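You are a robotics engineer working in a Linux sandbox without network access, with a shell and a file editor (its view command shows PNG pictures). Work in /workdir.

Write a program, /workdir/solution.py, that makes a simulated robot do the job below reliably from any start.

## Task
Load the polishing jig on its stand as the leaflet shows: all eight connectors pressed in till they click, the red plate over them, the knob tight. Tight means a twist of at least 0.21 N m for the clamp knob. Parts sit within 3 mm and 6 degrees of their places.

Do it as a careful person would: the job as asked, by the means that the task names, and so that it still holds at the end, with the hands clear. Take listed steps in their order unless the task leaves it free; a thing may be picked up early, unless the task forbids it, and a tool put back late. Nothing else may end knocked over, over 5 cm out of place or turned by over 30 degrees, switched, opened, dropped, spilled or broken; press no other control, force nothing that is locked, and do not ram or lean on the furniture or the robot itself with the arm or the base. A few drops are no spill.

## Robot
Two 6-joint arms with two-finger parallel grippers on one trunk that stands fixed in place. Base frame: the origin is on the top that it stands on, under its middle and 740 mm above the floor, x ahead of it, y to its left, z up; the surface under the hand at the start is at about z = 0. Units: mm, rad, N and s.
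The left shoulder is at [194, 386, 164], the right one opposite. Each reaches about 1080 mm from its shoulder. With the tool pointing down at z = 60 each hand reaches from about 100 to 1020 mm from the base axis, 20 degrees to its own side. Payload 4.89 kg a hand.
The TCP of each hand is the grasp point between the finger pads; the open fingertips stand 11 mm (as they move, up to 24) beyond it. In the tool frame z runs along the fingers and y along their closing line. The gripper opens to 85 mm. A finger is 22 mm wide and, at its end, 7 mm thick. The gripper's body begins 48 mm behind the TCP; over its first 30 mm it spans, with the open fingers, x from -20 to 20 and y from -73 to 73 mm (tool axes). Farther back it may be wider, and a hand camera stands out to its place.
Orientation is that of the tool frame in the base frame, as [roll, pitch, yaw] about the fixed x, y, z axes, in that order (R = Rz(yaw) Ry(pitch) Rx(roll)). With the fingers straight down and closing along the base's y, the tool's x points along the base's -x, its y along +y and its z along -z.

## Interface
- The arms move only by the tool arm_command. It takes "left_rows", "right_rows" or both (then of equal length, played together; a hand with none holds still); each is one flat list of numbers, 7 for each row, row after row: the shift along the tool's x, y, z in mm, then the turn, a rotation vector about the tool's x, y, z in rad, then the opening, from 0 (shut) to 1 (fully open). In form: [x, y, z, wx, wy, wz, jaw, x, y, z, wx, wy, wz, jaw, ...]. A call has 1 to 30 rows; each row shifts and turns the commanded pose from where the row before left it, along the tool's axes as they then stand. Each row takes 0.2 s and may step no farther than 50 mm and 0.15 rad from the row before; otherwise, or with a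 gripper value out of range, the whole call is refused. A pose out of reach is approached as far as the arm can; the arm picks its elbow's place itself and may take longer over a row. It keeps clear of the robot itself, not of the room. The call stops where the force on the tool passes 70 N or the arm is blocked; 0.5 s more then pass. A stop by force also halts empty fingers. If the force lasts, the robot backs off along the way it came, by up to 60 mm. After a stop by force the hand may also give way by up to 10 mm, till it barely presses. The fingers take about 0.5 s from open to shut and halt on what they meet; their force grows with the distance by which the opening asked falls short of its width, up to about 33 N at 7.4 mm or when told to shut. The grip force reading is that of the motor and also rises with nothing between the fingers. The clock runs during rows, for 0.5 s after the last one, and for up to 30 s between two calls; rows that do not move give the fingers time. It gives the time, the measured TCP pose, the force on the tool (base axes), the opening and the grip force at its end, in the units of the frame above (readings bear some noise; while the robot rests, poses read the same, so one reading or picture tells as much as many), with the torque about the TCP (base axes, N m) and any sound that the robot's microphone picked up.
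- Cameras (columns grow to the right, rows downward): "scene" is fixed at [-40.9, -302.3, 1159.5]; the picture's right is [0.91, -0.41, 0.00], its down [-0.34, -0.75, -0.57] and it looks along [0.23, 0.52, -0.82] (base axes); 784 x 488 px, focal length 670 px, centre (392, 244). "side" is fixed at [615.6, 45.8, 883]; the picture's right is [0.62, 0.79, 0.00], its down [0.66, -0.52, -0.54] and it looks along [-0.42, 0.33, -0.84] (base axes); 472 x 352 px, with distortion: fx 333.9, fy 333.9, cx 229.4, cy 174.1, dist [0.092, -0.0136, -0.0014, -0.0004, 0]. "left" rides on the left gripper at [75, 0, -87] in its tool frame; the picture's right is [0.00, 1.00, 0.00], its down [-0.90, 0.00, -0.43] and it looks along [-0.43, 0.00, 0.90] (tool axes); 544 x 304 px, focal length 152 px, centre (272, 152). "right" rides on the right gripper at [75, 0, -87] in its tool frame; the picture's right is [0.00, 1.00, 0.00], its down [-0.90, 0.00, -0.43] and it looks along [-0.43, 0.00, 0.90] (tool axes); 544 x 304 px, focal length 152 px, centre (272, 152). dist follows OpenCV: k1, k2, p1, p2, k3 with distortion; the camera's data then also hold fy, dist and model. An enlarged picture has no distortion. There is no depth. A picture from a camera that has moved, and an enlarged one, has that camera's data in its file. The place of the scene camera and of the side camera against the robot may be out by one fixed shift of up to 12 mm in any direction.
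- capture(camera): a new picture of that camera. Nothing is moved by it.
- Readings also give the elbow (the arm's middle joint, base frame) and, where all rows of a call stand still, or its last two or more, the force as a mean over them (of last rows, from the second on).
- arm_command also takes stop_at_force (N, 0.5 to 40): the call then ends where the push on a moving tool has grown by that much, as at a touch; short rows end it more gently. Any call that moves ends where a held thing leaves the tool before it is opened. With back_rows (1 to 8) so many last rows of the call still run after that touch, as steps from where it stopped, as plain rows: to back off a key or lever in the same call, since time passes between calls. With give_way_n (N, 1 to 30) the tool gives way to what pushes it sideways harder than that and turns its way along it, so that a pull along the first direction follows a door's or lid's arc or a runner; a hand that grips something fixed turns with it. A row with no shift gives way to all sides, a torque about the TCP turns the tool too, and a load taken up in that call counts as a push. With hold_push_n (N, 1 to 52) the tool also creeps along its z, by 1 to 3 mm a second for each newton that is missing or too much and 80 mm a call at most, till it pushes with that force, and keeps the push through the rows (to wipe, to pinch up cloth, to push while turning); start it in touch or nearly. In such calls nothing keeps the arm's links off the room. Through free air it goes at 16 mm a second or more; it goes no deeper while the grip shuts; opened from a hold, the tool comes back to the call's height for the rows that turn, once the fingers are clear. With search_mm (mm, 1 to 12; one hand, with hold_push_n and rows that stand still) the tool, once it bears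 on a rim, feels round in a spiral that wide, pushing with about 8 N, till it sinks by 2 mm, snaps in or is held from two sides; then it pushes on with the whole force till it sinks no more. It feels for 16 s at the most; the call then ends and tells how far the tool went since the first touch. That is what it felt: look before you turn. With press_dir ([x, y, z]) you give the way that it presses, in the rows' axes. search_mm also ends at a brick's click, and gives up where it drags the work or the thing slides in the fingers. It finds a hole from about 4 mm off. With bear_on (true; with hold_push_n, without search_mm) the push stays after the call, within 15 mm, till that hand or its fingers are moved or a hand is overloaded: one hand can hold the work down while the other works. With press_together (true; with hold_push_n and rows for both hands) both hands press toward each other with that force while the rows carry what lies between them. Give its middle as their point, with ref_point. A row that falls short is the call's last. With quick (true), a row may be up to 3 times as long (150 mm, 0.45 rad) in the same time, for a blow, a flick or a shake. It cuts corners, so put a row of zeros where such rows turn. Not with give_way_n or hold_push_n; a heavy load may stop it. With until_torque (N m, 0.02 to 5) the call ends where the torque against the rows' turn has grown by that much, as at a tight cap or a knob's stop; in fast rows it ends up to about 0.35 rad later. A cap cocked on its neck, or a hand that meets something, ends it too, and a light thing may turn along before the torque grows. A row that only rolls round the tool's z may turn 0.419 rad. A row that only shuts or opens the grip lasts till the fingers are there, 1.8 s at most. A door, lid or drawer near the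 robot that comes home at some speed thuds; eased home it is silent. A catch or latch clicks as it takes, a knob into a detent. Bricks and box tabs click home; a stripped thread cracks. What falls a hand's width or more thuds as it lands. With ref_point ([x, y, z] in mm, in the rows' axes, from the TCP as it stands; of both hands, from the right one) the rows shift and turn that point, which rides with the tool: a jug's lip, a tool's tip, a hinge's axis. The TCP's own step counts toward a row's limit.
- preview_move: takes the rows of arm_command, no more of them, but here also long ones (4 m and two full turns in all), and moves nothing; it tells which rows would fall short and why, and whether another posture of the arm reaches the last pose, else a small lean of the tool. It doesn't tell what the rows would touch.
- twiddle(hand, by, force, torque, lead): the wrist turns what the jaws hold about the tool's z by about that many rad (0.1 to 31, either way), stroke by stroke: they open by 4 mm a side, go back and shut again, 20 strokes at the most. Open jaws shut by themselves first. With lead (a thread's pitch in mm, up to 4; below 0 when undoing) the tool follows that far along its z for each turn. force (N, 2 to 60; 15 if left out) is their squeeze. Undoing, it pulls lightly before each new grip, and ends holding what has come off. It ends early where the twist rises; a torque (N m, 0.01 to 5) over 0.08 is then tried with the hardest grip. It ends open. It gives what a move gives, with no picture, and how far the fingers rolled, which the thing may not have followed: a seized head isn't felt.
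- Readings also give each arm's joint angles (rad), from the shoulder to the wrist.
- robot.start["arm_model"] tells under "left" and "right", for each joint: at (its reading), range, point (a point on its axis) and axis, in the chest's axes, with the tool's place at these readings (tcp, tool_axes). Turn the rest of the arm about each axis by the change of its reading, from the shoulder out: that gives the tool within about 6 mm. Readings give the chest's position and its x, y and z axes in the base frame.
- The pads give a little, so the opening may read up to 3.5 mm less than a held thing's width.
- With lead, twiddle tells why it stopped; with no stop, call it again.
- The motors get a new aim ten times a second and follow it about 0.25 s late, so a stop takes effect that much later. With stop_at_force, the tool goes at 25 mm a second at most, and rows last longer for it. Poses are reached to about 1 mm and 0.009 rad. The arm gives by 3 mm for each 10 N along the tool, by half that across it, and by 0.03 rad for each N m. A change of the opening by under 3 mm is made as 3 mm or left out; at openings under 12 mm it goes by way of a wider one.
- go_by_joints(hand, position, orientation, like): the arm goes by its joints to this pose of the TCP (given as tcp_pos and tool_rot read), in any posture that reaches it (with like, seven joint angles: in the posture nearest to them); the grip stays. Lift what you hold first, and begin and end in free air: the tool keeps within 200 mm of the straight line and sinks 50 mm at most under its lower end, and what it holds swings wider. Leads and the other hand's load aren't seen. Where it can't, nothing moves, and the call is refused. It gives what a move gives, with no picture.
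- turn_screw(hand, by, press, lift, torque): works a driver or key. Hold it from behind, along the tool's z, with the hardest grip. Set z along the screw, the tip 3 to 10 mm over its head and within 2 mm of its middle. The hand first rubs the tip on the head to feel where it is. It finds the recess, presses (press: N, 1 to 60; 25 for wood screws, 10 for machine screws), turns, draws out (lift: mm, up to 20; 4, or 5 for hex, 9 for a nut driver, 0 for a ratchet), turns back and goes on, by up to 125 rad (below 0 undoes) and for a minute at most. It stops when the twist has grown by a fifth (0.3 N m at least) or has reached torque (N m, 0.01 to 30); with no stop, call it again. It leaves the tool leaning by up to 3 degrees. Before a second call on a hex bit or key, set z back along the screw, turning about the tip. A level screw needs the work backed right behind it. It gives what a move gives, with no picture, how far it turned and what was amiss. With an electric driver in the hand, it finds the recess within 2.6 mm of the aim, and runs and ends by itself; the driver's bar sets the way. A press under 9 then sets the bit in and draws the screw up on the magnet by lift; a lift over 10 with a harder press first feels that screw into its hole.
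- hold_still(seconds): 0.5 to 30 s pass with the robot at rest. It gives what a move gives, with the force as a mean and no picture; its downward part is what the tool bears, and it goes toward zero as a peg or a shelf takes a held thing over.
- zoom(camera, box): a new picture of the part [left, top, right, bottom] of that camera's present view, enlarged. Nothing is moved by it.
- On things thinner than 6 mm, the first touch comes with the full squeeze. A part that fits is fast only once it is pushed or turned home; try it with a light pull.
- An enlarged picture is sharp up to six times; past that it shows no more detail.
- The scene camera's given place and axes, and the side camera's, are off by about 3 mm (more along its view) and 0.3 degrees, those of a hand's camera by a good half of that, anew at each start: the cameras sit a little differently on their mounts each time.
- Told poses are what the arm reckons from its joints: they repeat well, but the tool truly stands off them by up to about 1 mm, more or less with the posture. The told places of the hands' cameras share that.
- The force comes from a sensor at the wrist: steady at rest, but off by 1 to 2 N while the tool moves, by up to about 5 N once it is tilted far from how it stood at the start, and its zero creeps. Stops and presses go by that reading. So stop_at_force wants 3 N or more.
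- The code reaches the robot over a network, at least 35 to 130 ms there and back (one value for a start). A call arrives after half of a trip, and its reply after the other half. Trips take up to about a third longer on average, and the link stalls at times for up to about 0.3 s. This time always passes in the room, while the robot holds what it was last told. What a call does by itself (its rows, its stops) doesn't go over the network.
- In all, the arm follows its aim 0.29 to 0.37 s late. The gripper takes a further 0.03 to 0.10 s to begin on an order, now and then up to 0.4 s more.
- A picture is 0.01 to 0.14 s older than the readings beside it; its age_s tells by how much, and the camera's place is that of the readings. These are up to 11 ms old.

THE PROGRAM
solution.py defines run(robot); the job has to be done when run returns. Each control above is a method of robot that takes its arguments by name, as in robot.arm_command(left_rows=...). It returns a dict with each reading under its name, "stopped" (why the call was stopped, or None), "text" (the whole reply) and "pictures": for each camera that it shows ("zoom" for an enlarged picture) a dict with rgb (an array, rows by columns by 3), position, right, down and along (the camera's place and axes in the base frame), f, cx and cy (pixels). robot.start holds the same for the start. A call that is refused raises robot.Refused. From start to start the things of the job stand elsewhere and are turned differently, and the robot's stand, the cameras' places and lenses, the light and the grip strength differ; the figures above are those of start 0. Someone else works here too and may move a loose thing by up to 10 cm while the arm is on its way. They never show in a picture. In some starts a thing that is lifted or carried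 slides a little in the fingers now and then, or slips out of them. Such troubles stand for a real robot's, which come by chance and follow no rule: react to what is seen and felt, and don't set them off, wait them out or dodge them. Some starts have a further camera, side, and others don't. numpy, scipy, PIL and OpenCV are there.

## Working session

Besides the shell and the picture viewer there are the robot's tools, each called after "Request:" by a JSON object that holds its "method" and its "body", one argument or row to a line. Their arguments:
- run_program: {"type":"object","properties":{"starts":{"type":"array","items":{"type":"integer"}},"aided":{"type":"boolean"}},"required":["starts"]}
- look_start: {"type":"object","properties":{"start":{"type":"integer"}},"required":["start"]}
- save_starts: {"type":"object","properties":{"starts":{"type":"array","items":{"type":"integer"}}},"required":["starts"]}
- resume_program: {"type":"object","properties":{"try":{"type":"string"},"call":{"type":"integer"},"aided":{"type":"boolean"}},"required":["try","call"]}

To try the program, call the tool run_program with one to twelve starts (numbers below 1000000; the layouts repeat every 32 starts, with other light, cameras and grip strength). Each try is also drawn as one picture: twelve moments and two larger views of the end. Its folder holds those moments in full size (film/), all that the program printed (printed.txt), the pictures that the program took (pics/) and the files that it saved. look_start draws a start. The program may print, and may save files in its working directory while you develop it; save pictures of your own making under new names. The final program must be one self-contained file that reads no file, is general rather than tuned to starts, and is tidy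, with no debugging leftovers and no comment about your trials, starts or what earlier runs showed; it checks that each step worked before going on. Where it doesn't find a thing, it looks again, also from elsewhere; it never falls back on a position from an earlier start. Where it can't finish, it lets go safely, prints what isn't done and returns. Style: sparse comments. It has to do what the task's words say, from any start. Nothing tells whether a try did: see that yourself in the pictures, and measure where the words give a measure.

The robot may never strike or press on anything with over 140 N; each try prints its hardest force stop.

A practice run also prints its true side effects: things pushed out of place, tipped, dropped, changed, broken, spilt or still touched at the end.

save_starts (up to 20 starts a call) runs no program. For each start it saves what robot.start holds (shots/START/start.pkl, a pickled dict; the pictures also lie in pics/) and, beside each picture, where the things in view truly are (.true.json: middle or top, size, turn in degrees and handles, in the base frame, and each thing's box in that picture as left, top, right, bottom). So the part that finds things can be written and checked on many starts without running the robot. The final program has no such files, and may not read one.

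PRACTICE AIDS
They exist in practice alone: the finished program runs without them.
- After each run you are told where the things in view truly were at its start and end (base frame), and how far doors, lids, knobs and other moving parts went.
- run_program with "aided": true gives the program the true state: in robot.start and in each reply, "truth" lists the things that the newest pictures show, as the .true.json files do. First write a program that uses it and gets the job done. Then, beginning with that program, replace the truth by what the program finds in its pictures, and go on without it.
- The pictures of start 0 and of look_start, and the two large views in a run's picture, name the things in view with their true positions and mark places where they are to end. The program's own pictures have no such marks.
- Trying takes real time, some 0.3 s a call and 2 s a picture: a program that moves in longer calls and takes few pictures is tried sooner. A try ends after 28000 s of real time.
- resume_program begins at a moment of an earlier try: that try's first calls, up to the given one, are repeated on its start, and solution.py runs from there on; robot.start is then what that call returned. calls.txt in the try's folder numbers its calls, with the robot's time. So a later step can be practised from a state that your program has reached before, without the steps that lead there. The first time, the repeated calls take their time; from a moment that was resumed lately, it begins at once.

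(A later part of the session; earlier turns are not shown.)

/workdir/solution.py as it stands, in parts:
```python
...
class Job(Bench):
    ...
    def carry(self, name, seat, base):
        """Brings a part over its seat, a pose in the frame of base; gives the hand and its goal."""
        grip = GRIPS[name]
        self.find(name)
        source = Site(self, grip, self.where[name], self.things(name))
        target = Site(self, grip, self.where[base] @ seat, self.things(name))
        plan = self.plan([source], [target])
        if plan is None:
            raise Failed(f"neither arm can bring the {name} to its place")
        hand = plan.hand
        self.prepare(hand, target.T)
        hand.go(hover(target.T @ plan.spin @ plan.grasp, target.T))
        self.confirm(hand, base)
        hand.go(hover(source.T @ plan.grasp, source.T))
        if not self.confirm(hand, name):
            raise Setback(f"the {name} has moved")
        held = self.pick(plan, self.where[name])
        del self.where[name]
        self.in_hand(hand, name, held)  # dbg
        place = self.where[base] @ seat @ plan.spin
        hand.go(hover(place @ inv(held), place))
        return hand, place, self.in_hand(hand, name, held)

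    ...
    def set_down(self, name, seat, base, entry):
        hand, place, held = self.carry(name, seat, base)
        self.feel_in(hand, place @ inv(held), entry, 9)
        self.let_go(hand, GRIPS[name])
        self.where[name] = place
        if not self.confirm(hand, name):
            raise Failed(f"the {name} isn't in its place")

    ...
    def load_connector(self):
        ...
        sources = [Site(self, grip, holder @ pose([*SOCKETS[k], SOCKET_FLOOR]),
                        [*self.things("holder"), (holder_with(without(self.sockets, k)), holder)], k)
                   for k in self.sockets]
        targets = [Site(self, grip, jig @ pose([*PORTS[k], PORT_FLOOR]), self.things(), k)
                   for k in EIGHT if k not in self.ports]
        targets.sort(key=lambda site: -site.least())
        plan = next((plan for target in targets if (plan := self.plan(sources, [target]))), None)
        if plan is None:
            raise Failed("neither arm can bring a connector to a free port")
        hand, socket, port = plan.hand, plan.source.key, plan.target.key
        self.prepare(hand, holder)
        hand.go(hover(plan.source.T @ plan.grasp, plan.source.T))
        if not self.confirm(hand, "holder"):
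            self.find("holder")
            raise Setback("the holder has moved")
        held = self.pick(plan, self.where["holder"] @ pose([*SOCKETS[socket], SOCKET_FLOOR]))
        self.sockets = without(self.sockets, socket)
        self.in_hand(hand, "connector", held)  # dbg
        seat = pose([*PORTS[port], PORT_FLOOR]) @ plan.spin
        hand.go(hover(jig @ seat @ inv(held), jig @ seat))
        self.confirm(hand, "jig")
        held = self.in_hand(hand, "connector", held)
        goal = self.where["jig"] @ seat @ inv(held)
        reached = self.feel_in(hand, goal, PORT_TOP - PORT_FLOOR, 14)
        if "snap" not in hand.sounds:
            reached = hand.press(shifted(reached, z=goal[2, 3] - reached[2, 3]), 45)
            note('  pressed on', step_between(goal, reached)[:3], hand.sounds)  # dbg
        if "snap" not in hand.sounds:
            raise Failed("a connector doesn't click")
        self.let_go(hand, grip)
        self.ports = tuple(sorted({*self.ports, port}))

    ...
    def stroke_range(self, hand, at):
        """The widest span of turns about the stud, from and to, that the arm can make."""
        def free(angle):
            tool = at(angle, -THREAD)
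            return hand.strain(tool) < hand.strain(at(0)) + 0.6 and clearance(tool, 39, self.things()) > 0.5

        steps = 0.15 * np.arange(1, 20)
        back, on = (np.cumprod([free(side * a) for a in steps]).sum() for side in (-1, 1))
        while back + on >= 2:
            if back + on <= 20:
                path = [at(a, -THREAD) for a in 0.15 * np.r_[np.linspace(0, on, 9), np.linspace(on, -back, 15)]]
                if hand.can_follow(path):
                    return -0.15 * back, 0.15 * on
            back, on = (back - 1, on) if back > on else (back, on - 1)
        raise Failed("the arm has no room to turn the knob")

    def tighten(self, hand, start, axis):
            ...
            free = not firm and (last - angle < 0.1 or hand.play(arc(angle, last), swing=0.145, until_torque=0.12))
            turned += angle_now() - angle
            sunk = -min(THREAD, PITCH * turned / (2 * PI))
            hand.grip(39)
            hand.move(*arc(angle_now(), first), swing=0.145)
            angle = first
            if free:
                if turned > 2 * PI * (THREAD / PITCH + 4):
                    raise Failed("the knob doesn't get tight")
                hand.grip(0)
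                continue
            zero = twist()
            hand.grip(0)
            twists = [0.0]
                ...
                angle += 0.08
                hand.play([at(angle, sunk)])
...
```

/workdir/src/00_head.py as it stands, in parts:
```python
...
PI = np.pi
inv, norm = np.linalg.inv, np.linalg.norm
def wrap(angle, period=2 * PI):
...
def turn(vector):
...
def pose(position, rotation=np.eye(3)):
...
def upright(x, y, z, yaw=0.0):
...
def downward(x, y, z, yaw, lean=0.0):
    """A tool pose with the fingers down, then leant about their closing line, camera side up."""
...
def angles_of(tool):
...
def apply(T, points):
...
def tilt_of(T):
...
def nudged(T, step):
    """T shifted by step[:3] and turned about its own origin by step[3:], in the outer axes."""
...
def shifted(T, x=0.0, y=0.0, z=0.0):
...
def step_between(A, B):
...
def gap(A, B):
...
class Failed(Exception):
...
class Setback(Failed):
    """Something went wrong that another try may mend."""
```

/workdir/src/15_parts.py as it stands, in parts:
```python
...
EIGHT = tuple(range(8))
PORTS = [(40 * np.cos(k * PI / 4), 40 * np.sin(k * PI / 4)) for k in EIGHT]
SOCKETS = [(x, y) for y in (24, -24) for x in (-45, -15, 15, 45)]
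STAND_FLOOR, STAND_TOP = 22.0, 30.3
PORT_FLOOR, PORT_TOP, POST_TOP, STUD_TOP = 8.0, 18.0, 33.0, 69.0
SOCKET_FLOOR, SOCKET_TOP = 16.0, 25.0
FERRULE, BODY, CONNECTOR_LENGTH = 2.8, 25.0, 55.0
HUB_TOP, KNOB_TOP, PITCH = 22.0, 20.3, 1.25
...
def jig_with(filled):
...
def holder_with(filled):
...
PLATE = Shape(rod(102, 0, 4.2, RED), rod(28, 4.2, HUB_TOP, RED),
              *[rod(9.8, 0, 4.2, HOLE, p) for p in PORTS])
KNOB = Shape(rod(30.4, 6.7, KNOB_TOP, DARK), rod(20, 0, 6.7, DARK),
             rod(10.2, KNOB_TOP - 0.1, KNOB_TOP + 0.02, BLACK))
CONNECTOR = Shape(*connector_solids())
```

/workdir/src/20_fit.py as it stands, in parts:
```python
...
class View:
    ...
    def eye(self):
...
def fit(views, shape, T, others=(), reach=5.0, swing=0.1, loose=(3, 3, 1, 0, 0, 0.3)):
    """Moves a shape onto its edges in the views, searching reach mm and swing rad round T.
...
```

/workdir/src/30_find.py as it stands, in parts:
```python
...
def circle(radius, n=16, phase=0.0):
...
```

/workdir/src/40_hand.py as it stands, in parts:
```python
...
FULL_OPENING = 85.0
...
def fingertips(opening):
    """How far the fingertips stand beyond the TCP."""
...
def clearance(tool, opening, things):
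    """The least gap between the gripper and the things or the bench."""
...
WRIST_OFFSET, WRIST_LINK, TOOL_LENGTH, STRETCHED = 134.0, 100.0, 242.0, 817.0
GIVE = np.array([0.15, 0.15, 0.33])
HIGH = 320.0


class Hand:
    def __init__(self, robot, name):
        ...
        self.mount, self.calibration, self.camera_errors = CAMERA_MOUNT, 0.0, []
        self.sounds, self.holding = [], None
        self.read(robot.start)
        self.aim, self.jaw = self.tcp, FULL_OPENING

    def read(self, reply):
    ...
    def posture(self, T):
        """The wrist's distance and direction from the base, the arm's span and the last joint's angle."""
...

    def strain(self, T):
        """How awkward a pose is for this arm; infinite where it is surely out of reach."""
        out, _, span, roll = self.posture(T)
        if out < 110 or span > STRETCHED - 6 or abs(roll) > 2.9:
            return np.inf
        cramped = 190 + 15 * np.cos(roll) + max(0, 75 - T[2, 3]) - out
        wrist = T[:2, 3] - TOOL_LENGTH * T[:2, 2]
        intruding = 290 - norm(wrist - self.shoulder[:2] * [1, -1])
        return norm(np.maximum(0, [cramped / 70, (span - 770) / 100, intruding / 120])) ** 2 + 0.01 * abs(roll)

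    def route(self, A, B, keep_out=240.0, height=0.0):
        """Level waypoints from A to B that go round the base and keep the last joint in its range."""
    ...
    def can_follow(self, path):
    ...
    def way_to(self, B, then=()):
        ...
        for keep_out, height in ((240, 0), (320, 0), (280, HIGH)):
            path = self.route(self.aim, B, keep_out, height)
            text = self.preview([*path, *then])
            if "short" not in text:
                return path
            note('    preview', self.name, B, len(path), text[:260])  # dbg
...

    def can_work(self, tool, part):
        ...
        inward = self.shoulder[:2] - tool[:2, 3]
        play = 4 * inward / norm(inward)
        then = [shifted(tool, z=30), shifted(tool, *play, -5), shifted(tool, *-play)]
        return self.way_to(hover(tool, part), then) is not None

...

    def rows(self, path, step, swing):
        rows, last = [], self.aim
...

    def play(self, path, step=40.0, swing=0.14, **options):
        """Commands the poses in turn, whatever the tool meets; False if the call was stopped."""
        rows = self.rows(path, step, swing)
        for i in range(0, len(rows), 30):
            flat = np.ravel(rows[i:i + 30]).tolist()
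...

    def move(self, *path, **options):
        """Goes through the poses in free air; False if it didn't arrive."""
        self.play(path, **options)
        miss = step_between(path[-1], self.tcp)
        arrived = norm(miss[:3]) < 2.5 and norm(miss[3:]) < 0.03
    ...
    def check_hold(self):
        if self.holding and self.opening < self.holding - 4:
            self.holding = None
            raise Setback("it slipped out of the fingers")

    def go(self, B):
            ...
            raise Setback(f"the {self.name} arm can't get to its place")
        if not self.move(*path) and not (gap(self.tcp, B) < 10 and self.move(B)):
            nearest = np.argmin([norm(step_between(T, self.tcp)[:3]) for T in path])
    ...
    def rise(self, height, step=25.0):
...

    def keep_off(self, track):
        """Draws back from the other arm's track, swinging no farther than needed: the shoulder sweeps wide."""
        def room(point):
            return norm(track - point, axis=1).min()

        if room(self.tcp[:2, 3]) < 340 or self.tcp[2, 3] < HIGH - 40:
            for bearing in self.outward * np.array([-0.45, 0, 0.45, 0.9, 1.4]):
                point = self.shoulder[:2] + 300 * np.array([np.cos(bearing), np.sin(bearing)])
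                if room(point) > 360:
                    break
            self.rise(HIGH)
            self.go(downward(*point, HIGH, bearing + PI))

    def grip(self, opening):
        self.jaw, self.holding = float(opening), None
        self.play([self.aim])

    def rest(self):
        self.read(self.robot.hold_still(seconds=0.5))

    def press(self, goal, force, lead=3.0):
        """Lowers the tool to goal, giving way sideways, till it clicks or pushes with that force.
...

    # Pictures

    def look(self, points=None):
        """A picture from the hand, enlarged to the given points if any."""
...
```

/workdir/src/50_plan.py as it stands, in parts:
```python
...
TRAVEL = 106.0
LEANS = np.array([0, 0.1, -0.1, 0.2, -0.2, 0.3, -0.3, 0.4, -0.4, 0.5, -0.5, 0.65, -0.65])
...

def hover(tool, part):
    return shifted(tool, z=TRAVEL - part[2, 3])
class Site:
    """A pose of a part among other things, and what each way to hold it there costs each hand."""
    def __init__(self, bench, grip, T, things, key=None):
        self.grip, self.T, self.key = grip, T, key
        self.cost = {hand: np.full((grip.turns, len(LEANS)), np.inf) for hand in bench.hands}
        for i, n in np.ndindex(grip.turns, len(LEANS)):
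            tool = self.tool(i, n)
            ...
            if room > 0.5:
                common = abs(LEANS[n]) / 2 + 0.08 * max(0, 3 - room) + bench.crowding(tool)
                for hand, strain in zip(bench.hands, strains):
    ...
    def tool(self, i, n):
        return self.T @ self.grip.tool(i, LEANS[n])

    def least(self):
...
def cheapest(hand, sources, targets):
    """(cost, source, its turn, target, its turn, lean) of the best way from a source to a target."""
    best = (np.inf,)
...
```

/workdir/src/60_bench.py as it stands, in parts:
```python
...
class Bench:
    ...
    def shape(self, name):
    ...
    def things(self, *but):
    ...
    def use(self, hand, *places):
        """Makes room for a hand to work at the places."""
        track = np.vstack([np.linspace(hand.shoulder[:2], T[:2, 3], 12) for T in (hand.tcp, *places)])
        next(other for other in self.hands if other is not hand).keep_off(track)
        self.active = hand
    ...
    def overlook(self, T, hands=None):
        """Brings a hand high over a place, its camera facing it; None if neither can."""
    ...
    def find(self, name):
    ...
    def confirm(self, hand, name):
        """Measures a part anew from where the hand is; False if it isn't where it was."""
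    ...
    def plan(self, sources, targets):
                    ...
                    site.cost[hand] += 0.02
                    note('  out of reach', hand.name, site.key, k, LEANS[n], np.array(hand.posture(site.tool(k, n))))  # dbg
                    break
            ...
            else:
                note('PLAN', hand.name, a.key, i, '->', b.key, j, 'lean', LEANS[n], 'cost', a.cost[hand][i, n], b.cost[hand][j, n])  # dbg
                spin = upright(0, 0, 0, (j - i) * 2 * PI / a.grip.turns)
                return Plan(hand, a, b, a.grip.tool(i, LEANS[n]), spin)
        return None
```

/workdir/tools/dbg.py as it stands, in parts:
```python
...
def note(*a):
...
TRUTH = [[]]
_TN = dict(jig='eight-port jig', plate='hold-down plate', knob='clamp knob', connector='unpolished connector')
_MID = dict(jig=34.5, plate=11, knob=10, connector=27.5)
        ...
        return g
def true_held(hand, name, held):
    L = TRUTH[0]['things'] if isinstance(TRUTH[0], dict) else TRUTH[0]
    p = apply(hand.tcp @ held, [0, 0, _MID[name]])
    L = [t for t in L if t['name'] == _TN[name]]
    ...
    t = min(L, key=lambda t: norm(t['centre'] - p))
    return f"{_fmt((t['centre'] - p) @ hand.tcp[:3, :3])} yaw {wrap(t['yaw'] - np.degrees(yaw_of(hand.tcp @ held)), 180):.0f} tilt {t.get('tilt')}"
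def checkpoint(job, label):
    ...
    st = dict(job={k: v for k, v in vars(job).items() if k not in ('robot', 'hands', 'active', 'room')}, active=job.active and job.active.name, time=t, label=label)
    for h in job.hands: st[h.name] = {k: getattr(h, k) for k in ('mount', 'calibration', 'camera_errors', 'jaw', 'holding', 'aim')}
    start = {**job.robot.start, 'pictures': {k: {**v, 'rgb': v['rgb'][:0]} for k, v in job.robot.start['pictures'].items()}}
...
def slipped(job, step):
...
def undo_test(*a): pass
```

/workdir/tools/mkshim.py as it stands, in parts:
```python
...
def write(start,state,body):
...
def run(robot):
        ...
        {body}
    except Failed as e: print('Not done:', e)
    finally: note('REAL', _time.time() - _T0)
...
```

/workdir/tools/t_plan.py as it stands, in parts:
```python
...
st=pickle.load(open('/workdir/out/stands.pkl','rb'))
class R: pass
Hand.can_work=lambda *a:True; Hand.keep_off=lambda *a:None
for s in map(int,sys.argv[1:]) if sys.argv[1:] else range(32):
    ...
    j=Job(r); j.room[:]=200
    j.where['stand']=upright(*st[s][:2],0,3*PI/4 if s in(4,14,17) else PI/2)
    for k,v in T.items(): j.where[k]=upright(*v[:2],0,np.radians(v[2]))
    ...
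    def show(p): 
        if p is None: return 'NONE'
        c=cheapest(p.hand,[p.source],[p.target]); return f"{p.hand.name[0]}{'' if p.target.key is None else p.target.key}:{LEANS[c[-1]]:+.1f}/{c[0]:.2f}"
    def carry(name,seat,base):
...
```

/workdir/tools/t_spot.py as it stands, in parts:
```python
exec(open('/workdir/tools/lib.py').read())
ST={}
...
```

```bash
cd /workdir && cp -r src out/src_016 && cat runs/015_*/log.txt runs/016_*/log.txt | grep "  pressed [-0-9]" | awk '{print $2,$3}' | sort | uniq -c | sort -rn | head -8
python3 - <<'E'
import re
p='/workdir/src/40_hand.py'; s=open(p).read()
def rep(a,b):
    global s
    assert s.count(a)==1,(s.count(a),a); s=s.replace(a,b)
rep('''GIVE = np.array([0.15, 0.15, 0.33])
HIGH = 320.0

''','''HOUSING_RADIUS, HOUSING_LENGTH = 86.0, 205.0
GIVE = np.array([0.15, 0.15, 0.33])
HIGH = 320.0


@dataclass
class Load:
    """held is the part's pose in the tool's frame, home the tool's pose where it took the part."""
    name: str
    grip: "Grip"
    held: np.ndarray
    home: np.ndarray


def housing_width(height):
    """How far the shoulder's housing stands out from its axis at a height above that axis."""
    return np.sqrt(np.maximum(0, HOUSING_RADIUS ** 2 - height ** 2))

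''')
rep('''        self.sounds, self.holding = [], None
        self.read(robot.start)
        self.aim, self.jaw = self.tcp, FULL_OPENING
''','''        self.sounds, self.load = [], None
        self.read(robot.start)
        self.aim, self.jaw = self.tcp, FULL_OPENING
        self.first_swing, self.most_swing = self.swing(self.tcp), PI
''')
rep('''    def strain(self, T):
        """How awkward a pose is for this arm; infinite where it is surely out of reach."""
        out, _, span, roll = self.posture(T)
        if out < 110 or span > STRETCHED - 6 or abs(roll) > 2.9:
            return np.inf
''','''    def swing(self, T):
        return self.outward * self.posture(T)[1]

    def mind(self, points):
        """Limits the outward swing, in which the shoulder's housing sweeps low over the bench."""
        x, y, z = (points - self.shoulder).T
        radius, width = np.hypot(x, y), housing_width(z)
        swings = self.outward * np.arctan2(y, x) + PI / 2 - np.arcsin(np.minimum(1, width / radius))
        self.most_swing = swings[(radius < HOUSING_LENGTH) & (width > 0)].min(initial=PI)

    def dodge(self, T):
        """T moved out as far as it takes for the load to clear the shoulder's housing."""
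        if self.load is None:
            return T
        frame = upright(*self.shoulder, self.posture(T)[1])
        ahead, aside, up = apply(inv(frame) @ T @ self.load.held, self.load.grip.shape.skeleton).T
        lack = (housing_width(up) - ahead)[-self.outward * aside < HOUSING_LENGTH].max(initial=0)
        return shifted(T, *lack * frame[:3, 0])

    def strain(self, T):
        """How awkward a pose is for this arm; infinite where it is surely out of reach."""
        out, azimuth, span, roll = self.posture(T)
        if out < 110 or span > STRETCHED - 6 or abs(roll) > 2.9 or self.outward * azimuth > self.most_swing:
            return np.inf
''')
rep('''        intruding = 290 - norm(wrist - self.shoulder[:2] * [1, -1])
        return norm(np.maximum(0, [cramped / 70, (span - 770) / 100, intruding / 120])) ** 2 + 0.01 * abs(roll)''',
'''        intruding = 400 - norm(wrist - self.shoulder[:2] * [1, -1])
        return norm(np.maximum(0, [cramped / 70, (span - 770) / 100, intruding / 70])) ** 2 + 0.01 * abs(roll)''')
rep('''            path = self.route(self.aim, B, keep_out, height)
            text =''','''            path = self.route(self.aim, B, keep_out, height)
            if max(map(self.swing, path)) > max(self.most_swing, self.swing(self.aim) + 0.01):
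                continue
            text =''')
rep('''        play = 4 * inward / norm(inward)
        then = [shifted(tool, z=30), shifted(tool, *play, -5), shifted(tool, *-play)]''','''        play = 3 * inward / norm(inward)
        then = [shifted(tool, z=30), shifted(tool, *play, -4), shifted(tool, *-play)]''')
a=s.index('    def rows(self, path'); b=s.index('    def play(')
s=s[:a]+'''    def steps(self, path, step, swing):
        poses = [self.aim]
        for T in path:
            first, change = poses[-1], step_between(poses[-1], T)
            n = int(max(norm(change[:3]) / step, norm(change[3:]) / swing)) + 1
            poses += [nudged(first, change * i / n) for i in range(1, n + 1)]
        return poses

    def rows(self, path, step, swing):
        poses = self.steps(path, step, swing)
        return [[*step_between(np.eye(4), inv(A) @ B), self.jaw / FULL_OPENING] for A, B in zip(poses, poses[1:])]

'''+s[b:]
rep('''    def move(self, *path, **options):
        """Goes through the poses in free air; False if it didn't arrive."""
        self.play(path, **options)
''','''    def move(self, *path, step=40.0, **options):
        """Goes through the poses in free air; False if it didn't arrive."""
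        path = [self.dodge(T) for T in self.steps(path, step, SWING)[1:]]
        self.play(path, step, **options)
''')
rep('''def play(self, path, step=40.0, swing=0.14, **options):''','''def play(self, path, step=40.0, **options):''')
rep('''        rows = self.rows(path, step, swing)
        for i in''','''        rows = self.rows(path, step, SWING)
        for i in''')
rep('HIGH = 320.0\n','HIGH, SWING = 320.0, 0.145\n')
rep('''        if self.holding and self.opening < self.holding - 4:
            self.holding = None
            raise Setback("it slipped out of the fingers")''','''        if self.load and self.opening < 2:
            name, self.load = self.load.name, None
            raise Setback(f"the {name} slipped out of the fingers")''')
rep('''(gap(self.tcp, B) < 10 and self.move(B))''','''(gap(self.tcp, self.dodge(B)) < 10 and self.move(B))''')
a=s.index('    def keep_off('); b=s.index('    def rest(')
s=s[:a]+'''    def keep_off(self, track):
        """Draws back from the other arm's track, swinging out no farther than it stood at first."""
        def room(T):
            return min(360, norm(track - T[:2, 3], axis=1).min())

        swings = np.linspace(0, np.clip(self.first_swing, 0, self.most_swing - 0.05), 4)
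        rest = max((upright(*self.shoulder[:2], 0, self.outward * swing)
                    @ downward(out, -self.outward * WRIST_OFFSET, HIGH, PI)
                    for swing in swings for out in (270, 420, 570)), key=room)
        if self.tcp[2, 3] < HIGH - 40:
            self.rise(HIGH)
        if room(self.tcp) < room(rest) - 20:
            self.go(rest)

    def grip(self, opening):
        self.jaw, self.load = float(opening), None
        self.play([self.aim])

'''+s[b:]
a=s.index('    def press('); b=s.index('    # Pictures')
s=s[:a]+'''    def press(self, goal, force, zero):
        """Lowers the tool to goal, giving way sideways, till it clicks or pushes with that force.

        zero is the force reading in free air. Gives the pose that the tool came to.
        """
        give = self.tcp[:3, :3] * GIVE @ self.tcp[:3, :3].T
        stalls, aside, sink = 0, np.zeros(2), 0.0
        start = shifted(goal, z=self.tcp[2, 3] - goal[2, 3])
        for _ in range(40):
            push, height = self.force - zero, self.tcp[2, 3]
            if self.clicked() or stalls == 2 or height < goal[2, 3] - 4:
                break
            aside += 0.12 * (push[:2] - np.clip(push[:2], -0.8, 0.8))
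            sink += np.clip((force - push[2]) * give[2, 2], -3, 3)
            self.play([shifted(start, *aside - max(0, push[2]) * give[:2, 2], -sink)], step=3.1)
            self.check_hold()
            stuck = self.tcp[2, 3] > height - 0.3 and self.force[2] - zero[2] > 0.85 * force
            stalls = stalls + 1 if stuck else 0
        reached = pose(self.tcp[:3, 3], goal[:3, :3])
        self.play([reached], step=4)
        return reached

    def clicked(self):
        return any("snap" in sound or "click" in sound for sound in self.sounds)

'''+s[b:]
open(p,'w').write(s)

p='/workdir/src/50_plan.py'; s=open(p).read()
a=s.index('LEANS ='); b=s.index('def hover(')
s=s[:a]+'''LEANS = (0, 0.1, -0.1, 0.2, -0.2, 0.3, -0.3, 0.4, -0.4, 0.5, -0.5, 0.65, -0.65)


@dataclass
class Grip:
    """holds are poses of the tool on a part; each may be turned about the part's axis in so many turns."""
    shape: Shape
    width: int
    slack: int
    turns: int
    symmetry: int
    holds: list

    def tool(self, i, n):
        return upright(0, 0, 0, i * 2 * PI / self.turns) @ self.holds[n]


def pinch(width, height, depth, lean, aside=0.0):
    """Pinches a part at a height on its axis, that deep in the pads and that far off their middle."""
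    return downward(0, 0, height, 0, lean) @ pose([aside, 0, depth - fingertips(width)])


def pinches(width, height, depth, lowest):
    """A pinch for each lean, raised till the pads stay above lowest."""
    return [pinch(width, max(height, lowest + depth * np.cos(lean) + 11 * abs(np.sin(lean))), depth, lean)
            for lean in LEANS]


OFF_CENTRE = [pinch(9, 23, 6, side * lean, side * 5) for lean in (0.26, 0.3, 0.34) for side in (1, -1)]
GRIPS = dict(jig=Grip(jig_with(()), 18, 10, 24, 2, pinches(18, 27, 7, 11)),
             connector=Grip(CONNECTOR, 9, 5, 4, 2, pinches(9, 23, 6, 12.5) + OFF_CENTRE),
             plate=Grip(PLATE, 28, 10, 24, 8, pinches(28, 16, 8, 7.5)),
             knob=Grip(KNOB, 30, 10, 24, 24, pinches(30, 14, 8.5, 4)))
ON_BOOT = Grip(CONNECTOR, 0, 0, 8, 8, [pinch(0, CONNECTOR_LENGTH + 3, 0, lean) for lean in LEANS[:9]])


'''+s[b:]
rep('''np.full((grip.turns, len(LEANS)), np.inf)''','''np.full((grip.turns, len(grip.holds)), np.inf)''')
rep('''np.ndindex(grip.turns, len(LEANS))''','''np.ndindex(grip.turns, len(grip.holds))''')
rep('''abs(LEANS[n]) / 2''','''tilt_of(tool) / 2''')
rep('''self.grip.tool(i, LEANS[n])''','''self.grip.tool(i, n)''')
rep('its turn, lean)','its turn, hold)')
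open(p,'w').write(s)

p='/workdir/src/60_bench.py'; s=open(p).read()
rep('''        track = np.vstack([np.linspace(hand.shoulder[:2], T[:2, 3], 12) for T in (hand.tcp, *places)])
''','''        for arm in self.hands:
            arm.mind(np.vstack([np.zeros(3), *(apply(T, shape.skeleton) for shape, T in self.things())]))
        track = np.vstack([np.linspace(hand.shoulder[:2], T[:2, 3], 12) for T in (hand.tcp, *places)])
''')
rep("k, LEANS[n], np.array","k, n, np.array")
rep("'lean', LEANS[n], 'cost'","'hold', n, 'lean', angles_of(b.tool(j, n))[1], 'cost'")
rep("a.grip.tool(i, LEANS[n])","a.grip.tool(i, n)")
open(p,'w').write(s)
E
cat > src/70_job.py <<'E'


# ---------------------------------------------------------------- taking and placing

FEELERS = np.vstack([[0, 0], [0, 0], circle(0.9, 6), circle(1.8, 10, 0.3)])
# How freely each part may sit in the fingers, and the score from which a fit is sure.
IN_HAND = dict(jig=((2, 2, 1, 0.05, 0.05, 0.1), 0.8), plate=((2, 2, 1, 0.05, 0.05, 0.1), 0.85),
               knob=((2, 2, 1, 0.03, 0.03, 0), 0.7), connector=((2, 2, 0.5, 0.02, 0.02, 0), 0.55))


@dataclass
class Seat:
    """A part's pose on a base; it meets the rim that much higher, and counts as in from within."""
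    base: str
    T: np.ndarray
    rim: float
    within: float
    force: float
    firm: float = 0.0


def measure_load(view, tool, load, things):
    """The load's pose in the tool's frame; where it isn't seen as it was, other ways to sit are tried."""
    loose, sure = IN_HAND[load.name]
    pads = tool @ pose([0, 0, fingertips(load.grip.width) - 6])

    def trial(T):
        found = fit([view], load.grip.shape, T, things, 3, 0.07 * bool(loose[5]), loose)
        found.score *= found.count > 30
        return found

    def turned(T):
        return [T @ upright(0, 0, 0, angle) for angle in (0.13, -0.13, 0.26, -0.26, 0.39) if loose[5]]

    def sunk(T):
        return [shifted(T, z=-depth) for depth in (4, 8, 12, 16, 20)]

    def tipped(T):
        return [pads @ pose([0, 0, 0], turn([0, angle, 0])) @ inv(pads) @ T
                for angle in (0.12, -0.12, 0.24, -0.24, 0.36, -0.36)]

    start = tool @ load.held
    best = trial(start)
    for others in (turned, sunk, tipped, turned):
        if best.score < sure:
            found = max(map(trial, others(start)), key=lambda f: f.score, default=best)
            if found.score > best.score + 0.15:
                best, start = found, found.T
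    note('  in hand', load.name, getattr(view, 'n', ''), step_between(load.held, inv(tool) @ best.T) * [1, 1, 1, 57.3, 57.3, 57.3], best.score, best.count, 'true', true_held(tool, load.name, load.held))  # dbg
    if best.score < 0.55:
        return load.held
    seen = inv(tool) @ best.T
    if load.name == "connector":
        tip = step_between(load.held, seen)[4]
        return pose(seen[:3, 3] * [1, 0, 1], turn([0, tip * (abs(tip) > 0.05), 0]) @ load.held[:3, :3])
    return seen


class Handling(Bench):
    def pick(self, plan, name, T):
        """Grips the part at T."""
        hand, grip = plan.hand, plan.source.grip
        tool = T @ plan.grasp
        hand.grip(grip.width + grip.slack + 2)
        hand.move(hover(tool, T))
        if not (hand.move(shifted(tool, z=4), step=5, stop_at_force=8) and hand.move(tool)):
            raise Setback(f"the fingers met something on the way to the {name}")
        hand.grip(0)
        hand.rest()
        held = inv(hand.tcp) @ T
        held[1, 3] = 0
        note('  gripped', hand.opening, held)  # dbg
        if abs(hand.opening - grip.width + 0.5) > 2:
            self.let_go(hand, grip)
            raise Setback(f"the fingers missed the {name}")
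        hand.aim, hand.load, hand.sounds = hand.tcp, Load(name, grip, held, hand.tcp), []

    def carry(self, hand, place):
        """Lifts the load and brings it over a place."""
        hand.move(shifted(hand.aim, z=12), step=4)
        hand.move(hover(hand.aim, hand.aim @ hand.load.held), step=20)
        sabotage(self, hand, place)  # dbg
        hand.go(hover(place @ inv(hand.load.held), place))

    def see_load(self, hand):
        corners = apply(hand.aim @ hand.load.held, hand.load.grip.shape.corners)
        view = hand.look(np.vstack([corners + 6, corners - [6, 6, 14]]))
        hand.check_hold()
        hand.load.held = measure_load(view, hand.tcp, hand.load, self.things())

    def feel_in(self, hand, seat, spin):
        """Lowers the load into its seat, trying round about while it stands on the rim."""
        load, place = hand.load, self.where[seat.base] @ seat.T @ spin
        for x, y in FEELERS:
            self.see_load(hand)
            zero, goal = hand.force, shifted(place, x, y) @ inv(load.held)
            if (clearance(goal, load.grip.width, self.things()) < -2.5
                    or not hand.move(shifted(goal, z=hand.aim[2, 3] - goal[2, 3]), step=5)):
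                raise Setback(f"the {load.name} has shifted too far in the fingers")
            hand.move(shifted(goal, z=min(seat.rim + 2.5, hand.aim[2, 3] - goal[2, 3])), step=5, stop_at_force=6)
            reached = hand.press(goal, seat.force, zero)
            left = reached[2, 3] - goal[2, 3]
            note('  pressed', x, y, 'left', step_between(goal, reached)[:3], hand.sounds)  # dbg
            if seat.firm and not hand.clicked() and abs(left - seat.rim) > 2:
                reached = hand.press(shifted(reached, z=-left), seat.firm, zero)
                left = reached[2, 3] - goal[2, 3]
                note('  pressed on', step_between(goal, reached)[:3], hand.sounds)  # dbg
            if hand.clicked() or left < seat.within:
                return reached
            if left > seat.rim + 1.5:
                load.held = inv(reached) @ shifted(reached @ load.held, z=seat.rim - left)
            hand.move(shifted(reached, z=max(0, seat.rim - left) + 5), step=5)
        raise Setback(f"the {load.name} doesn't go into its place")

    def let_go(self, hand, grip):
        hand.grip(grip.width + grip.slack)
        hand.move(shifted(hand.aim, z=25), step=8)
        hand.rise(150)

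    def put_back(self, hand):
        """Sets the load down where it was taken, and lets go once it stands."""
        load = hand.load
        hand.move(hover(hand.aim, hand.aim @ load.held), step=10)
        hand.go(shifted(load.home, z=max(0, hand.aim[2, 3] - load.home[2, 3], TRAVEL - (load.home @ load.held)[2, 3])))
        hand.rest()
        zero = hand.force
        hand.move(shifted(load.home, z=12), step=5, stop_at_force=6)
        hand.press(load.home, 9, zero)
        self.let_go(hand, load.grip)

    def free_hand(self):
        """Leaves the working hand empty and clear of the parts."""
        hand = self.active
        if hand is None:
            return
        if hand.load:
            try:
                self.put_back(hand)
            except Setback:
                if hand.load:
                    hand.move(shifted(hand.aim, z=-hand.aim[2, 3]), step=5, stop_at_force=5)
                    self.let_go(hand, hand.load.grip)
        hand.rise(200)


# ---------------------------------------------------------------- the job

KNOB_ENTRY, THREAD = 7.0, 7.2
TIGHT_ENOUGH, TIGHT = 0.26, 0.35
SEATS = dict(jig=Seat("stand", pose([0, 0, STAND_FLOOR]), STAND_TOP - STAND_FLOOR, 4, 9),
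             plate=Seat("jig", pose([0, 0, POST_TOP]), STUD_TOP - POST_TOP, 2.5, 9),
             knob=Seat("jig", pose([0, 0, STUD_TOP - KNOB_ENTRY]), KNOB_ENTRY, 4, 5))
PORT_SEATS = [Seat("jig", pose([*p, PORT_FLOOR]), PORT_TOP - PORT_FLOOR, 5, 14, 30) for p in PORTS]


class Job(Handling):
    def prepare(self, hand, near):
        if not hand.calibration:
            self.overlook(near, [hand])

    def bring(self, name):
        """Puts a part into its seat and keeps hold of it; gives the hand and its pose."""
        grip, seat = GRIPS[name], SEATS[name]
        self.find(name)
        source = Site(self, grip, self.where[name], self.things(name))
        target = Site(self, grip, self.where[seat.base] @ seat.T, self.things(name))
        plan = self.plan([source], [target])
        if plan is None:
            raise Setback(f"neither arm can bring the {name} to its place")
        hand = plan.hand
        self.prepare(hand, target.T)
        hand.go(hover(target.T @ plan.spin @ plan.grasp, target.T))
        self.confirm(hand, seat.base)
        hand.go(hover(source.T @ plan.grasp, source.T))
        if not self.confirm(hand, name):
            raise Setback(f"the {name} has moved")
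        self.pick(plan, name, self.where[name])
        del self.where[name]
        self.carry(hand, self.where[seat.base] @ seat.T @ plan.spin)
        reached = self.feel_in(hand, seat, plan.spin)
        return hand, reached, self.where[seat.base] @ seat.T @ plan.spin

    def set_down(self, name):
        hand, _, place = self.bring(name)
        self.let_go(hand, GRIPS[name])
        self.where[name] = place
        if not self.confirm(hand, name):
            raise Setback(f"the {name} isn't in its place")

    def load_jig(self):
        self.set_down("jig")

    def load_plate(self):
        self.set_down("plate")

    def load_connector(self):
        if "holder" not in self.where:
            self.find("holder")
        grip, holder, jig = GRIPS["connector"], self.where["holder"], self.where["jig"]
        sources = [Site(self, grip, holder @ pose([*SOCKETS[k], SOCKET_FLOOR]),
                        [*self.things("holder"), (holder_with(without(self.sockets, k)), holder)], k)
                   for k in self.sockets]
        targets = [Site(self, grip, jig @ PORT_SEATS[k].T, self.things(), k) for k in EIGHT if k not in self.ports]
        targets.sort(key=lambda site: -site.least())
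        plan = next((plan for target in targets if (plan := self.plan(sources, [target]))), None)
        if plan is None:
            raise Failed("neither arm can bring a connector to a free port")
        hand, socket, port = plan.hand, plan.source.key, plan.target.key
        self.prepare(hand, holder)
        hand.go(hover(plan.source.T @ plan.grasp, plan.source.T))
        if not self.confirm(hand, "holder"):
            self.find("holder")
            raise Setback("the holder has moved")
        self.pick(plan, "connector", self.where["holder"] @ pose([*SOCKETS[socket], SOCKET_FLOOR]))
        self.sockets = without(self.sockets, socket)
        self.carry(hand, plan.target.T @ plan.spin)
        self.confirm(hand, "jig")
        self.feel_in(hand, PORT_SEATS[port], plan.spin)
        self.let_go(hand, grip)
        if not hand.clicked():
            self.push_home(port)
        self.ports = tuple(sorted({*self.ports, port}))

    def push_home(self, port):
        """Presses on a connector's boot with the shut fingers."""
        site = Site(self, ON_BOOT, self.where["jig"] @ PORT_SEATS[port].T, self.things())
        plan = self.plan([site], [site])
        if plan is None:
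            raise Failed("a connector hasn't clicked, and neither arm can press it")
        hand, tool = plan.hand, site.T @ plan.grasp
        hand.go(hover(tool, site.T))
        hand.grip(0)
        hand.rest()
        zero, hand.sounds = hand.force, []
        hand.move(shifted(tool, z=3), step=5, stop_at_force=6)
        reached = hand.press(shifted(tool, z=-3), 50, zero)
        note('  pushed', step_between(tool, reached)[:3], hand.sounds)  # dbg
        hand.rise(150)
        if not hand.clicked():
            raise Failed("a connector doesn't click")

    def load_knob(self):
        hand, start, place = self.bring("knob")
        self.tighten(hand, start, pose((start @ hand.load.held)[:3, 3]))
        self.let_go(hand, GRIPS["knob"])

    def stroke_range(self, hand, at):
        """The widest span of turns about the stud, from and to, that the arm can make."""
        def free(angle):
            tool = at(angle, -THREAD)
            return hand.strain(tool) < hand.strain(at(0)) + 0.6 and clearance(tool, 39, self.things()) > 0.5

        steps = 0.15 * np.arange(1, 20)
        back, on = (np.cumprod([free(side * a) for a in steps]).sum() for side in (-1, 1))
        while back + on >= 2:
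            if back + on <= 20:
                path = [at(a, -THREAD) for a in 0.15 * np.r_[np.linspace(0, on, 9), np.linspace(on, -back, 15)]]
                if hand.can_follow(path):
                    return -0.15 * back, 0.15 * on
            back, on = (back - 1, on) if back > on else (back, on - 1)
        raise Failed("the arm has no room to turn the knob")

    def tighten(self, hand, start, axis):
        def at(angle, z=0.0):
            return axis @ upright(0, 0, z, -angle) @ inv(axis) @ start

        def arc(a, b):
            return [at(angle, sunk) for angle in np.linspace(a, b, int(abs(b - a) / 0.14) + 2)[1:]]

        def angle_now():
            return middle + wrap(angles_of(start)[0] - angles_of(hand.tcp)[0] - middle)

        def twist():
            return np.mean([hand.rest() or hand.torque[2] + np.cross(hand.tcp[:3, 3] - axis[:3, 3], hand.force)[2] / 1000
                            for _ in range(3)])

        first, last = self.stroke_range(hand, at)
        note('  strokes', first, last)  # dbg
        middle, turned, sunk, angle, firm = (first + last) / 2, 0.0, 0.0, 0.0, 0
        for _ in range(150):
            free = not firm and (last - angle < 0.1 or hand.play(arc(angle, last), until_torque=0.12))
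            turned += angle_now() - angle
            sunk = -min(THREAD, PITCH * turned / (2 * PI))
            hand.grip(39)
            hand.move(*arc(angle_now(), first))
            angle = first
            if free:
                if turned > 2 * PI * (THREAD / PITCH + 4):
                    raise Failed("the knob doesn't get tight")
                hand.grip(0)
                continue
            zero = twist()
            hand.grip(0)
            twists = [0.0]
            while max(twists) < TIGHT and angle < last and (max(twists) > 0.1 or angle < first + 1.2):
                angle += 0.08
                hand.play([at(angle, sunk)])
                twists.append(twist() - zero)
                note('  twist', turned, angle - first, twists[-1], hand.force)  # dbg
            turned += angle - first
            firm += sum(t > TIGHT_ENOUGH for t in twists)
            if max(twists) >= TIGHT or firm >= 6:
                undo_test(hand, at, angle, sunk, twist, zero)  # dbg
                return
        raise Failed("the knob doesn't get tight")

    def attempt(self, step):
        for _ in range(5):
            try:
                checkpoint(self, step.__name__)  # dbg
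                return step()
            except Setback as setback:
                reason = setback
                note('SETBACK', step.__name__, str(reason))  # dbg
                self.free_hand()
                if 'slipped' in str(reason): slipped(self, step)  # dbg
        raise reason

    def work(self):
        for hand in self.hands:
            hand.rise(HIGH)
        self.find("stand")
        for step in (self.load_jig, *[self.load_connector] * 8, self.load_plate, self.load_knob):
            self.attempt(step)


def without(keys, key):
    return tuple(k for k in keys if k != key)


def run(robot):
    job = Job(robot)
    try:
        job.work()
    except Failed as reason:
        print("Not done:", reason)
    job.free_hand()
E
python3 - <<'E'
p='/workdir/tools/dbg.py'; s=open(p).read()
s=s.replace("def true_held(hand, name, held):","def true_held(tool, name, held):").replace("hand.tcp @ held","tool @ held").replace("@ hand.tcp[:3, :3]","@ tool[:3, :3]")
s=s.replace("'jaw', 'holding', 'aim')","'jaw', 'aim', 'first_swing')")
s+="def sabotage(*a): pass\n"
open(p,'w').write(s)
p='/workdir/tools/t_plan.py'; s=open(p).read()
s=s.replace("{LEANS[c[-1]]:+.1f}","{angles_of(p.source.grip.holds[c[-1]])[1]:+.2f}{'*' if c[-1]>12 else ''}")
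s=s.replace("Hand.can_work=lambda *a:True;","Hand.can_work=lambda h,t,p:h.posture(t)[0]>176+.4*max(0,71-t[2,3]) and h.posture(t)[2]>135;")
s=s.replace("j.where['stand']=upright(*st[s][:2]","j.where['stand']=upright(*((250,470) if norm(np.array(st[s][:2])-[250,470])<25 else st[s][:2])")
open(p,'w').write(s)
open('/workdir/tools/lib.py','a').write("def true_held(*a): return ''\n")
E
./build.sh; nproc; (for g in "3 9 22 26 2" "17 4 14 1 18" "0 7 12 11 24" "5 10 15 23 31"; do python3 tools/t_plan.py $g & done; wait) 2>&1 | sort -n
```

```text
    133 0.0 0.0
      4 0.9 0.0
      4 0.45 0.78
      4 -0.45 0.78
      3 -0.9 0.0
      3 -0.45 -0.78
      2 1.72 0.53
      2 0.45 -0.78
2
0 Jl:+0.00/0.00 l2:+0.10/0.23 l1:+0.10/0.19 l0:+0.10/0.15 l7:+0.10/0.14 l6:-0.10/0.28 l4:+0.20/0.27 l3:+0.65/0.93 l5:-0.26*/0.32 Pl:+0.00/0.00 Kl:+0.00/0.00 140
1 Jl:+0.00/0.01 r2:+0.00/0.10 r6:+0.00/0.10 r4:+0.00/0.03 r5:+0.00/0.14 r3:+0.10/0.13 r7:+0.00/0.04 r0:+0.10/0.19 r1:-0.26*/0.31 Pr:+0.00/0.00 Kr:+0.00/0.01 91
2 Jl:+0.20/0.27 l2:-0.30*/0.44 l3:-0.26*/0.38 l4:+0.20/0.37 l1:-0.20/0.33 l5:-0.10/0.18 l6:+0.00/0.16 l0:-0.10/0.16 l7:+0.10/0.16 Pl:-0.10/0.14 Kl:-0.10/0.14 68
3 Jl:+0.20/0.27 l2:-0.30*/0.44 l3:-0.26*/0.38 l4:+0.20/0.37 l1:-0.20/0.33 l5:-0.10/0.18 l6:+0.00/0.16 l0:-0.10/0.16 l7:+0.10/0.16 Pl:-0.10/0.14 Kl:-0.10/0.16 64
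4 Jr:+0.00/0.02 r2:+0.00/0.20 r6:-0.10/0.22 r0:-0.10/0.29 r1:+0.10/0.28 r7:-0.26*/0.38 r3:-0.26*/0.42 r4:+0.34*/0.47 r5:-0.26*/0.48 Pr:-0.30/0.38 Kr:+0.00/0.00 110
5 Jl:+0.20/0.23 l2:-0.30*/0.44 l3:-0.26*/0.38 l4:+0.20/0.37 l1:-0.20/0.33 l5:-0.10/0.19 l6:+0.00/0.17 l0:-0.10/0.17 l7:+0.10/0.16 Pl:-0.10/0.14 Kl:-0.10/0.14 93
7 Jl:+0.00/0.04 l3:-0.10/0.25 l2:-0.10/0.36 l1:+0.10/0.26 l4:+0.00/0.13 l0:+0.10/0.13 l7:-0.10/0.14 l6:-0.10/0.27 l5:+0.26*/0.29 Pl:+0.00/0.02 Kl:+0.40/0.88 126
9 Jl:+0.20/0.24 l2:+0.34*/0.44 l3:+0.30*/0.43 l4:+0.20/0.35 l1:+0.26*/0.36 l5:-0.10/0.27 l6:-0.20/0.38 l0:-0.30/0.42 l7:+0.65/0.79 Pl:-0.10/0.14 Kl:-0.10/0.14 113
10 Jl:+0.20/0.27 l2:-0.30*/0.44 l3:-0.26*/0.38 l4:+0.20/0.37 l1:-0.20/0.33 l5:-0.10/0.19 l6:+0.00/0.17 l0:-0.10/0.17 l7:+0.10/0.16 Pl:-0.10/0.14 Kl:-0.10/0.26 93
11 Jl:+0.00/0.02 l3:-0.10/0.26 l2:+0.20/0.32 l4:-0.10/0.34 l6:+0.20/0.35 l5:-0.30*/0.39 l1:-0.30*/0.47 l0:-0.30/0.49 l7:-0.34*/0.63 Pl:+0.00/0.00 Kl:+0.00/0.00 48
12 Jl:+0.00/0.07 l2:-0.10/0.28 l3:+0.10/0.24 l1:+0.10/0.25 l4:-0.10/0.23 l0:+0.20/0.25 l7:-0.26*/0.33 l6:-0.30/0.47 l5:-0.34*/0.65 Pl:+0.00/0.02 Kl:+0.00/0.02 100
14 Jr:+0.00/0.04 r2:+0.00/0.14 r6:+0.00/0.11 r0:+0.00/0.03 r1:+0.00/0.13 r7:+0.10/0.13 r3:+0.00/0.03 r4:+0.00/0.13 r5:+0.00/0.13 Pr:-0.20/0.22 KNONE 87
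15 Jl:+0.20/0.25 l2:-0.30*/0.44 l3:-0.26*/0.38 l4:+0.20/0.37 l1:-0.20/0.33 l5:-0.10/0.18 l6:+0.00/0.16 l0:-0.10/0.16 l7:+0.10/0.16 Pl:-0.10/0.14 Kl:-0.10/0.15 91
17 Jr:-0.30/0.39 r2:+0.10/0.24 r3:+0.10/0.18 r4:+0.00/0.13 r5:+0.00/0.10 r6:+0.00/0.14 r0:+0.00/0.03 r1:+0.00/0.14 r7:+0.10/0.13 Pr:-0.50/0.54 Kr:+0.00/0.00 54
18 Jl:+0.00/0.02 r2:+0.00/0.10 r6:+0.00/0.10 r4:+0.00/0.03 r5:+0.00/0.14 r3:+0.10/0.13 r7:+0.00/0.03 r0:+0.00/0.14 r1:-0.10/0.15 Pr:+0.00/0.00 Kr:-0.40/0.52 58
22 Jl:+0.20/0.24 l2:-0.30*/0.44 l3:-0.26*/0.38 l4:+0.20/0.37 l1:-0.20/0.33 l5:-0.10/0.19 l6:+0.00/0.17 l0:-0.10/0.17 l7:+0.10/0.16 Pl:-0.10/0.14 Kl:-0.10/0.14 90
23 Jl:+0.20/0.27 l2:-0.30*/0.44 l3:-0.26*/0.39 l4:+0.20/0.37 l1:-0.20/0.33 l5:-0.10/0.18 l6:+0.00/0.16 l0:-0.10/0.16 l7:+0.10/0.15 Pl:-0.10/0.14 Kl:-0.10/0.14 84
24 Jl:+0.00/0.01 l2:+0.10/0.22 l3:-0.10/0.23 l4:+0.00/0.16 l6:+0.00/0.10 l5:+0.00/0.13 l7:+0.00/0.03 l0:+0.00/0.13 l1:+0.00/0.13 Pl:+0.00/0.00 Kl:+0.00/0.00 38
26 Jl:+0.20/0.26 l2:+0.34*/0.47 l3:-0.26*/0.41 l4:+0.20/0.37 l1:-0.20/0.36 l5:-0.10/0.18 l6:+0.00/0.16 l0:-0.10/0.18 l7:+0.10/0.17 Pl:-0.10/0.14 Kl:+0.20/0.23 111
31 Jl:+0.20/0.24 l2:-0.30*/0.45 l3:-0.26*/0.42 l4:+0.20/0.35 l1:+0.26*/0.36 l5:-0.10/0.19 l6:+0.00/0.18 l0:-0.10/0.19 l7:+0.65/0.98 Pl:-0.10/0.14 Kl:-0.10/0.14 83
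```

```bash
cd /workdir && grep -h "FOUND stand" runs/01[0-6]*/log.txt -H | cut -c6-80 | sort -k4 | awk '{print}' | sed 's/\/log.txt:FOUND stand//' | tr '\n' ';' ; echo; for d in runs/015_* runs/016_*; do grep -v '^[.!] ' $d/log.txt | grep -B3 -A3 "pressed 0.9 0.0" | grep "in hand\|pressed\|PLAN" | cut -c1-130 | sed "s/^/${d:5} /"; done
```

```text
016_start4 [197.1 -196.9 0.6 y135.3 t0.0];015_start14 [198.2 -197.6 0.4 y135.1 t0.0];016_start17 [199.3 -198.3 0.6 y135.1 t0.0];013_start1 [299.4 -79.1 0.4 y90.2 t0.0];015_start18 [299.7 -80.9 0.6 y90.1 t0.0];016_start0 [300.5 320.8 0.8 y89.9 t0.0];015_start7 [298.0 419.2 -0.2 y90.0 t0.0];016_start20 [300.1 419.2 0.3 y89.9 t0.0];016_start7 [299.0 419.6 0.7 y90.0 t0.0];016_start30 [299.7 419.8 0.4 y90.0 t0.0];016_start12 [301.1 420.5 0.4 y90.0 t0.0];016_start3 [250.8 470.6 0.4 y90.0 t0.0];016_start26 [250.9 470.6 0.7 y90.0 t0.0];016_start22 [249.9 470.9 0.2 y90.0 t0.0];016_start9 [250.0 470.9 0.6 y89.9 t0.0];015_start11 [249.7 569.0 0.2 y90.0 t0.0];016_start28 [250.0 570.2 0.4 y90.0 t0.0];
015_start7   in hand connector 44 [-0.44 1.50 -0.34 0.01 -0.01 0.01] 0.75 12 true [-0.61 0.11 -0.11] yaw -0 tilt 0
015_start7   pressed 0.0 0.0 left [0.75 -0.25 9.53] []
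015_start7   pressed 0.9 0.0 left [0.95 -0.15 9.53] []
015_start7   pressed 0.45 0.78 left [0.65 0.85 9.53] []
015_start7   pressed -0.45 0.78 left [-0.05 0.75 9.53] []
015_start7   pressed -0.9 0.0 left [-0.35 0.15 9.53] []
016_start12   in hand connector 35 [-1.29 0.07 0.30 -0.06 0.14 0.02] 0.72 67 true [0.59 0.65 0.21] yaw 0 tilt 0
016_start12   pressed 0.0 0.0 left [0.18 0.03 8.58] []
016_start12   pressed 0.9 0.0 left [0.68 -0.07 8.98] []
016_start12   pressed 0.45 0.78 left [0.08 1.03 8.78] []
016_start12   pressed -0.45 0.78 left [-1.52 0.43 3.48] []
016_start12   pressed on [-1.12 0.53 -0.32] ['snap']
016_start17   in hand jig 7 [-1.02 -0.14 0.58 0.62 0.85 1.83] 0.15 283 true [-3.73 0.11 3.57] yaw 8 tilt 24
016_start17   in hand jig 8 [-0.18 -1.00 0.46 1.48 2.42 1.42] 0.19 284 true [-3.78 -0.47 4.69] yaw 8 tilt 24
016_start17   pressed 0.0 0.0 left [-0.75 2.05 7.97] []
016_start17   pressed 0.9 0.0 left [-0.15 1.75 6.37] []
016_start17   pressed 0.45 0.78 left [-0.35 1.65 7.17] []
016_start17   pressed -0.45 0.78 left [-0.45 1.65 7.47] []
016_start17   pressed -0.9 0.0 left [-0.85 0.65 7.97] []
016_start20   in hand connector 23 [0.25 0.04 -0.02 -0.20 -0.07 0.04] 0.66 62 true [0.77 -0.32 -0.91] yaw -0 tilt 0
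016_start20   pressed 0.0 0.0 left [0.43 0.40 9.77] []
016_start20   pressed 0.9 0.0 left [1.03 -0.10 9.67] []
016_start20   pressed 0.45 0.78 left [0.93 0.50 9.67] []
016_start20   pressed -0.45 0.78 left [-0.27 0.80 9.57] []
016_start20   pressed -0.9 0.0 left [-0.97 -0.10 9.47] []
```

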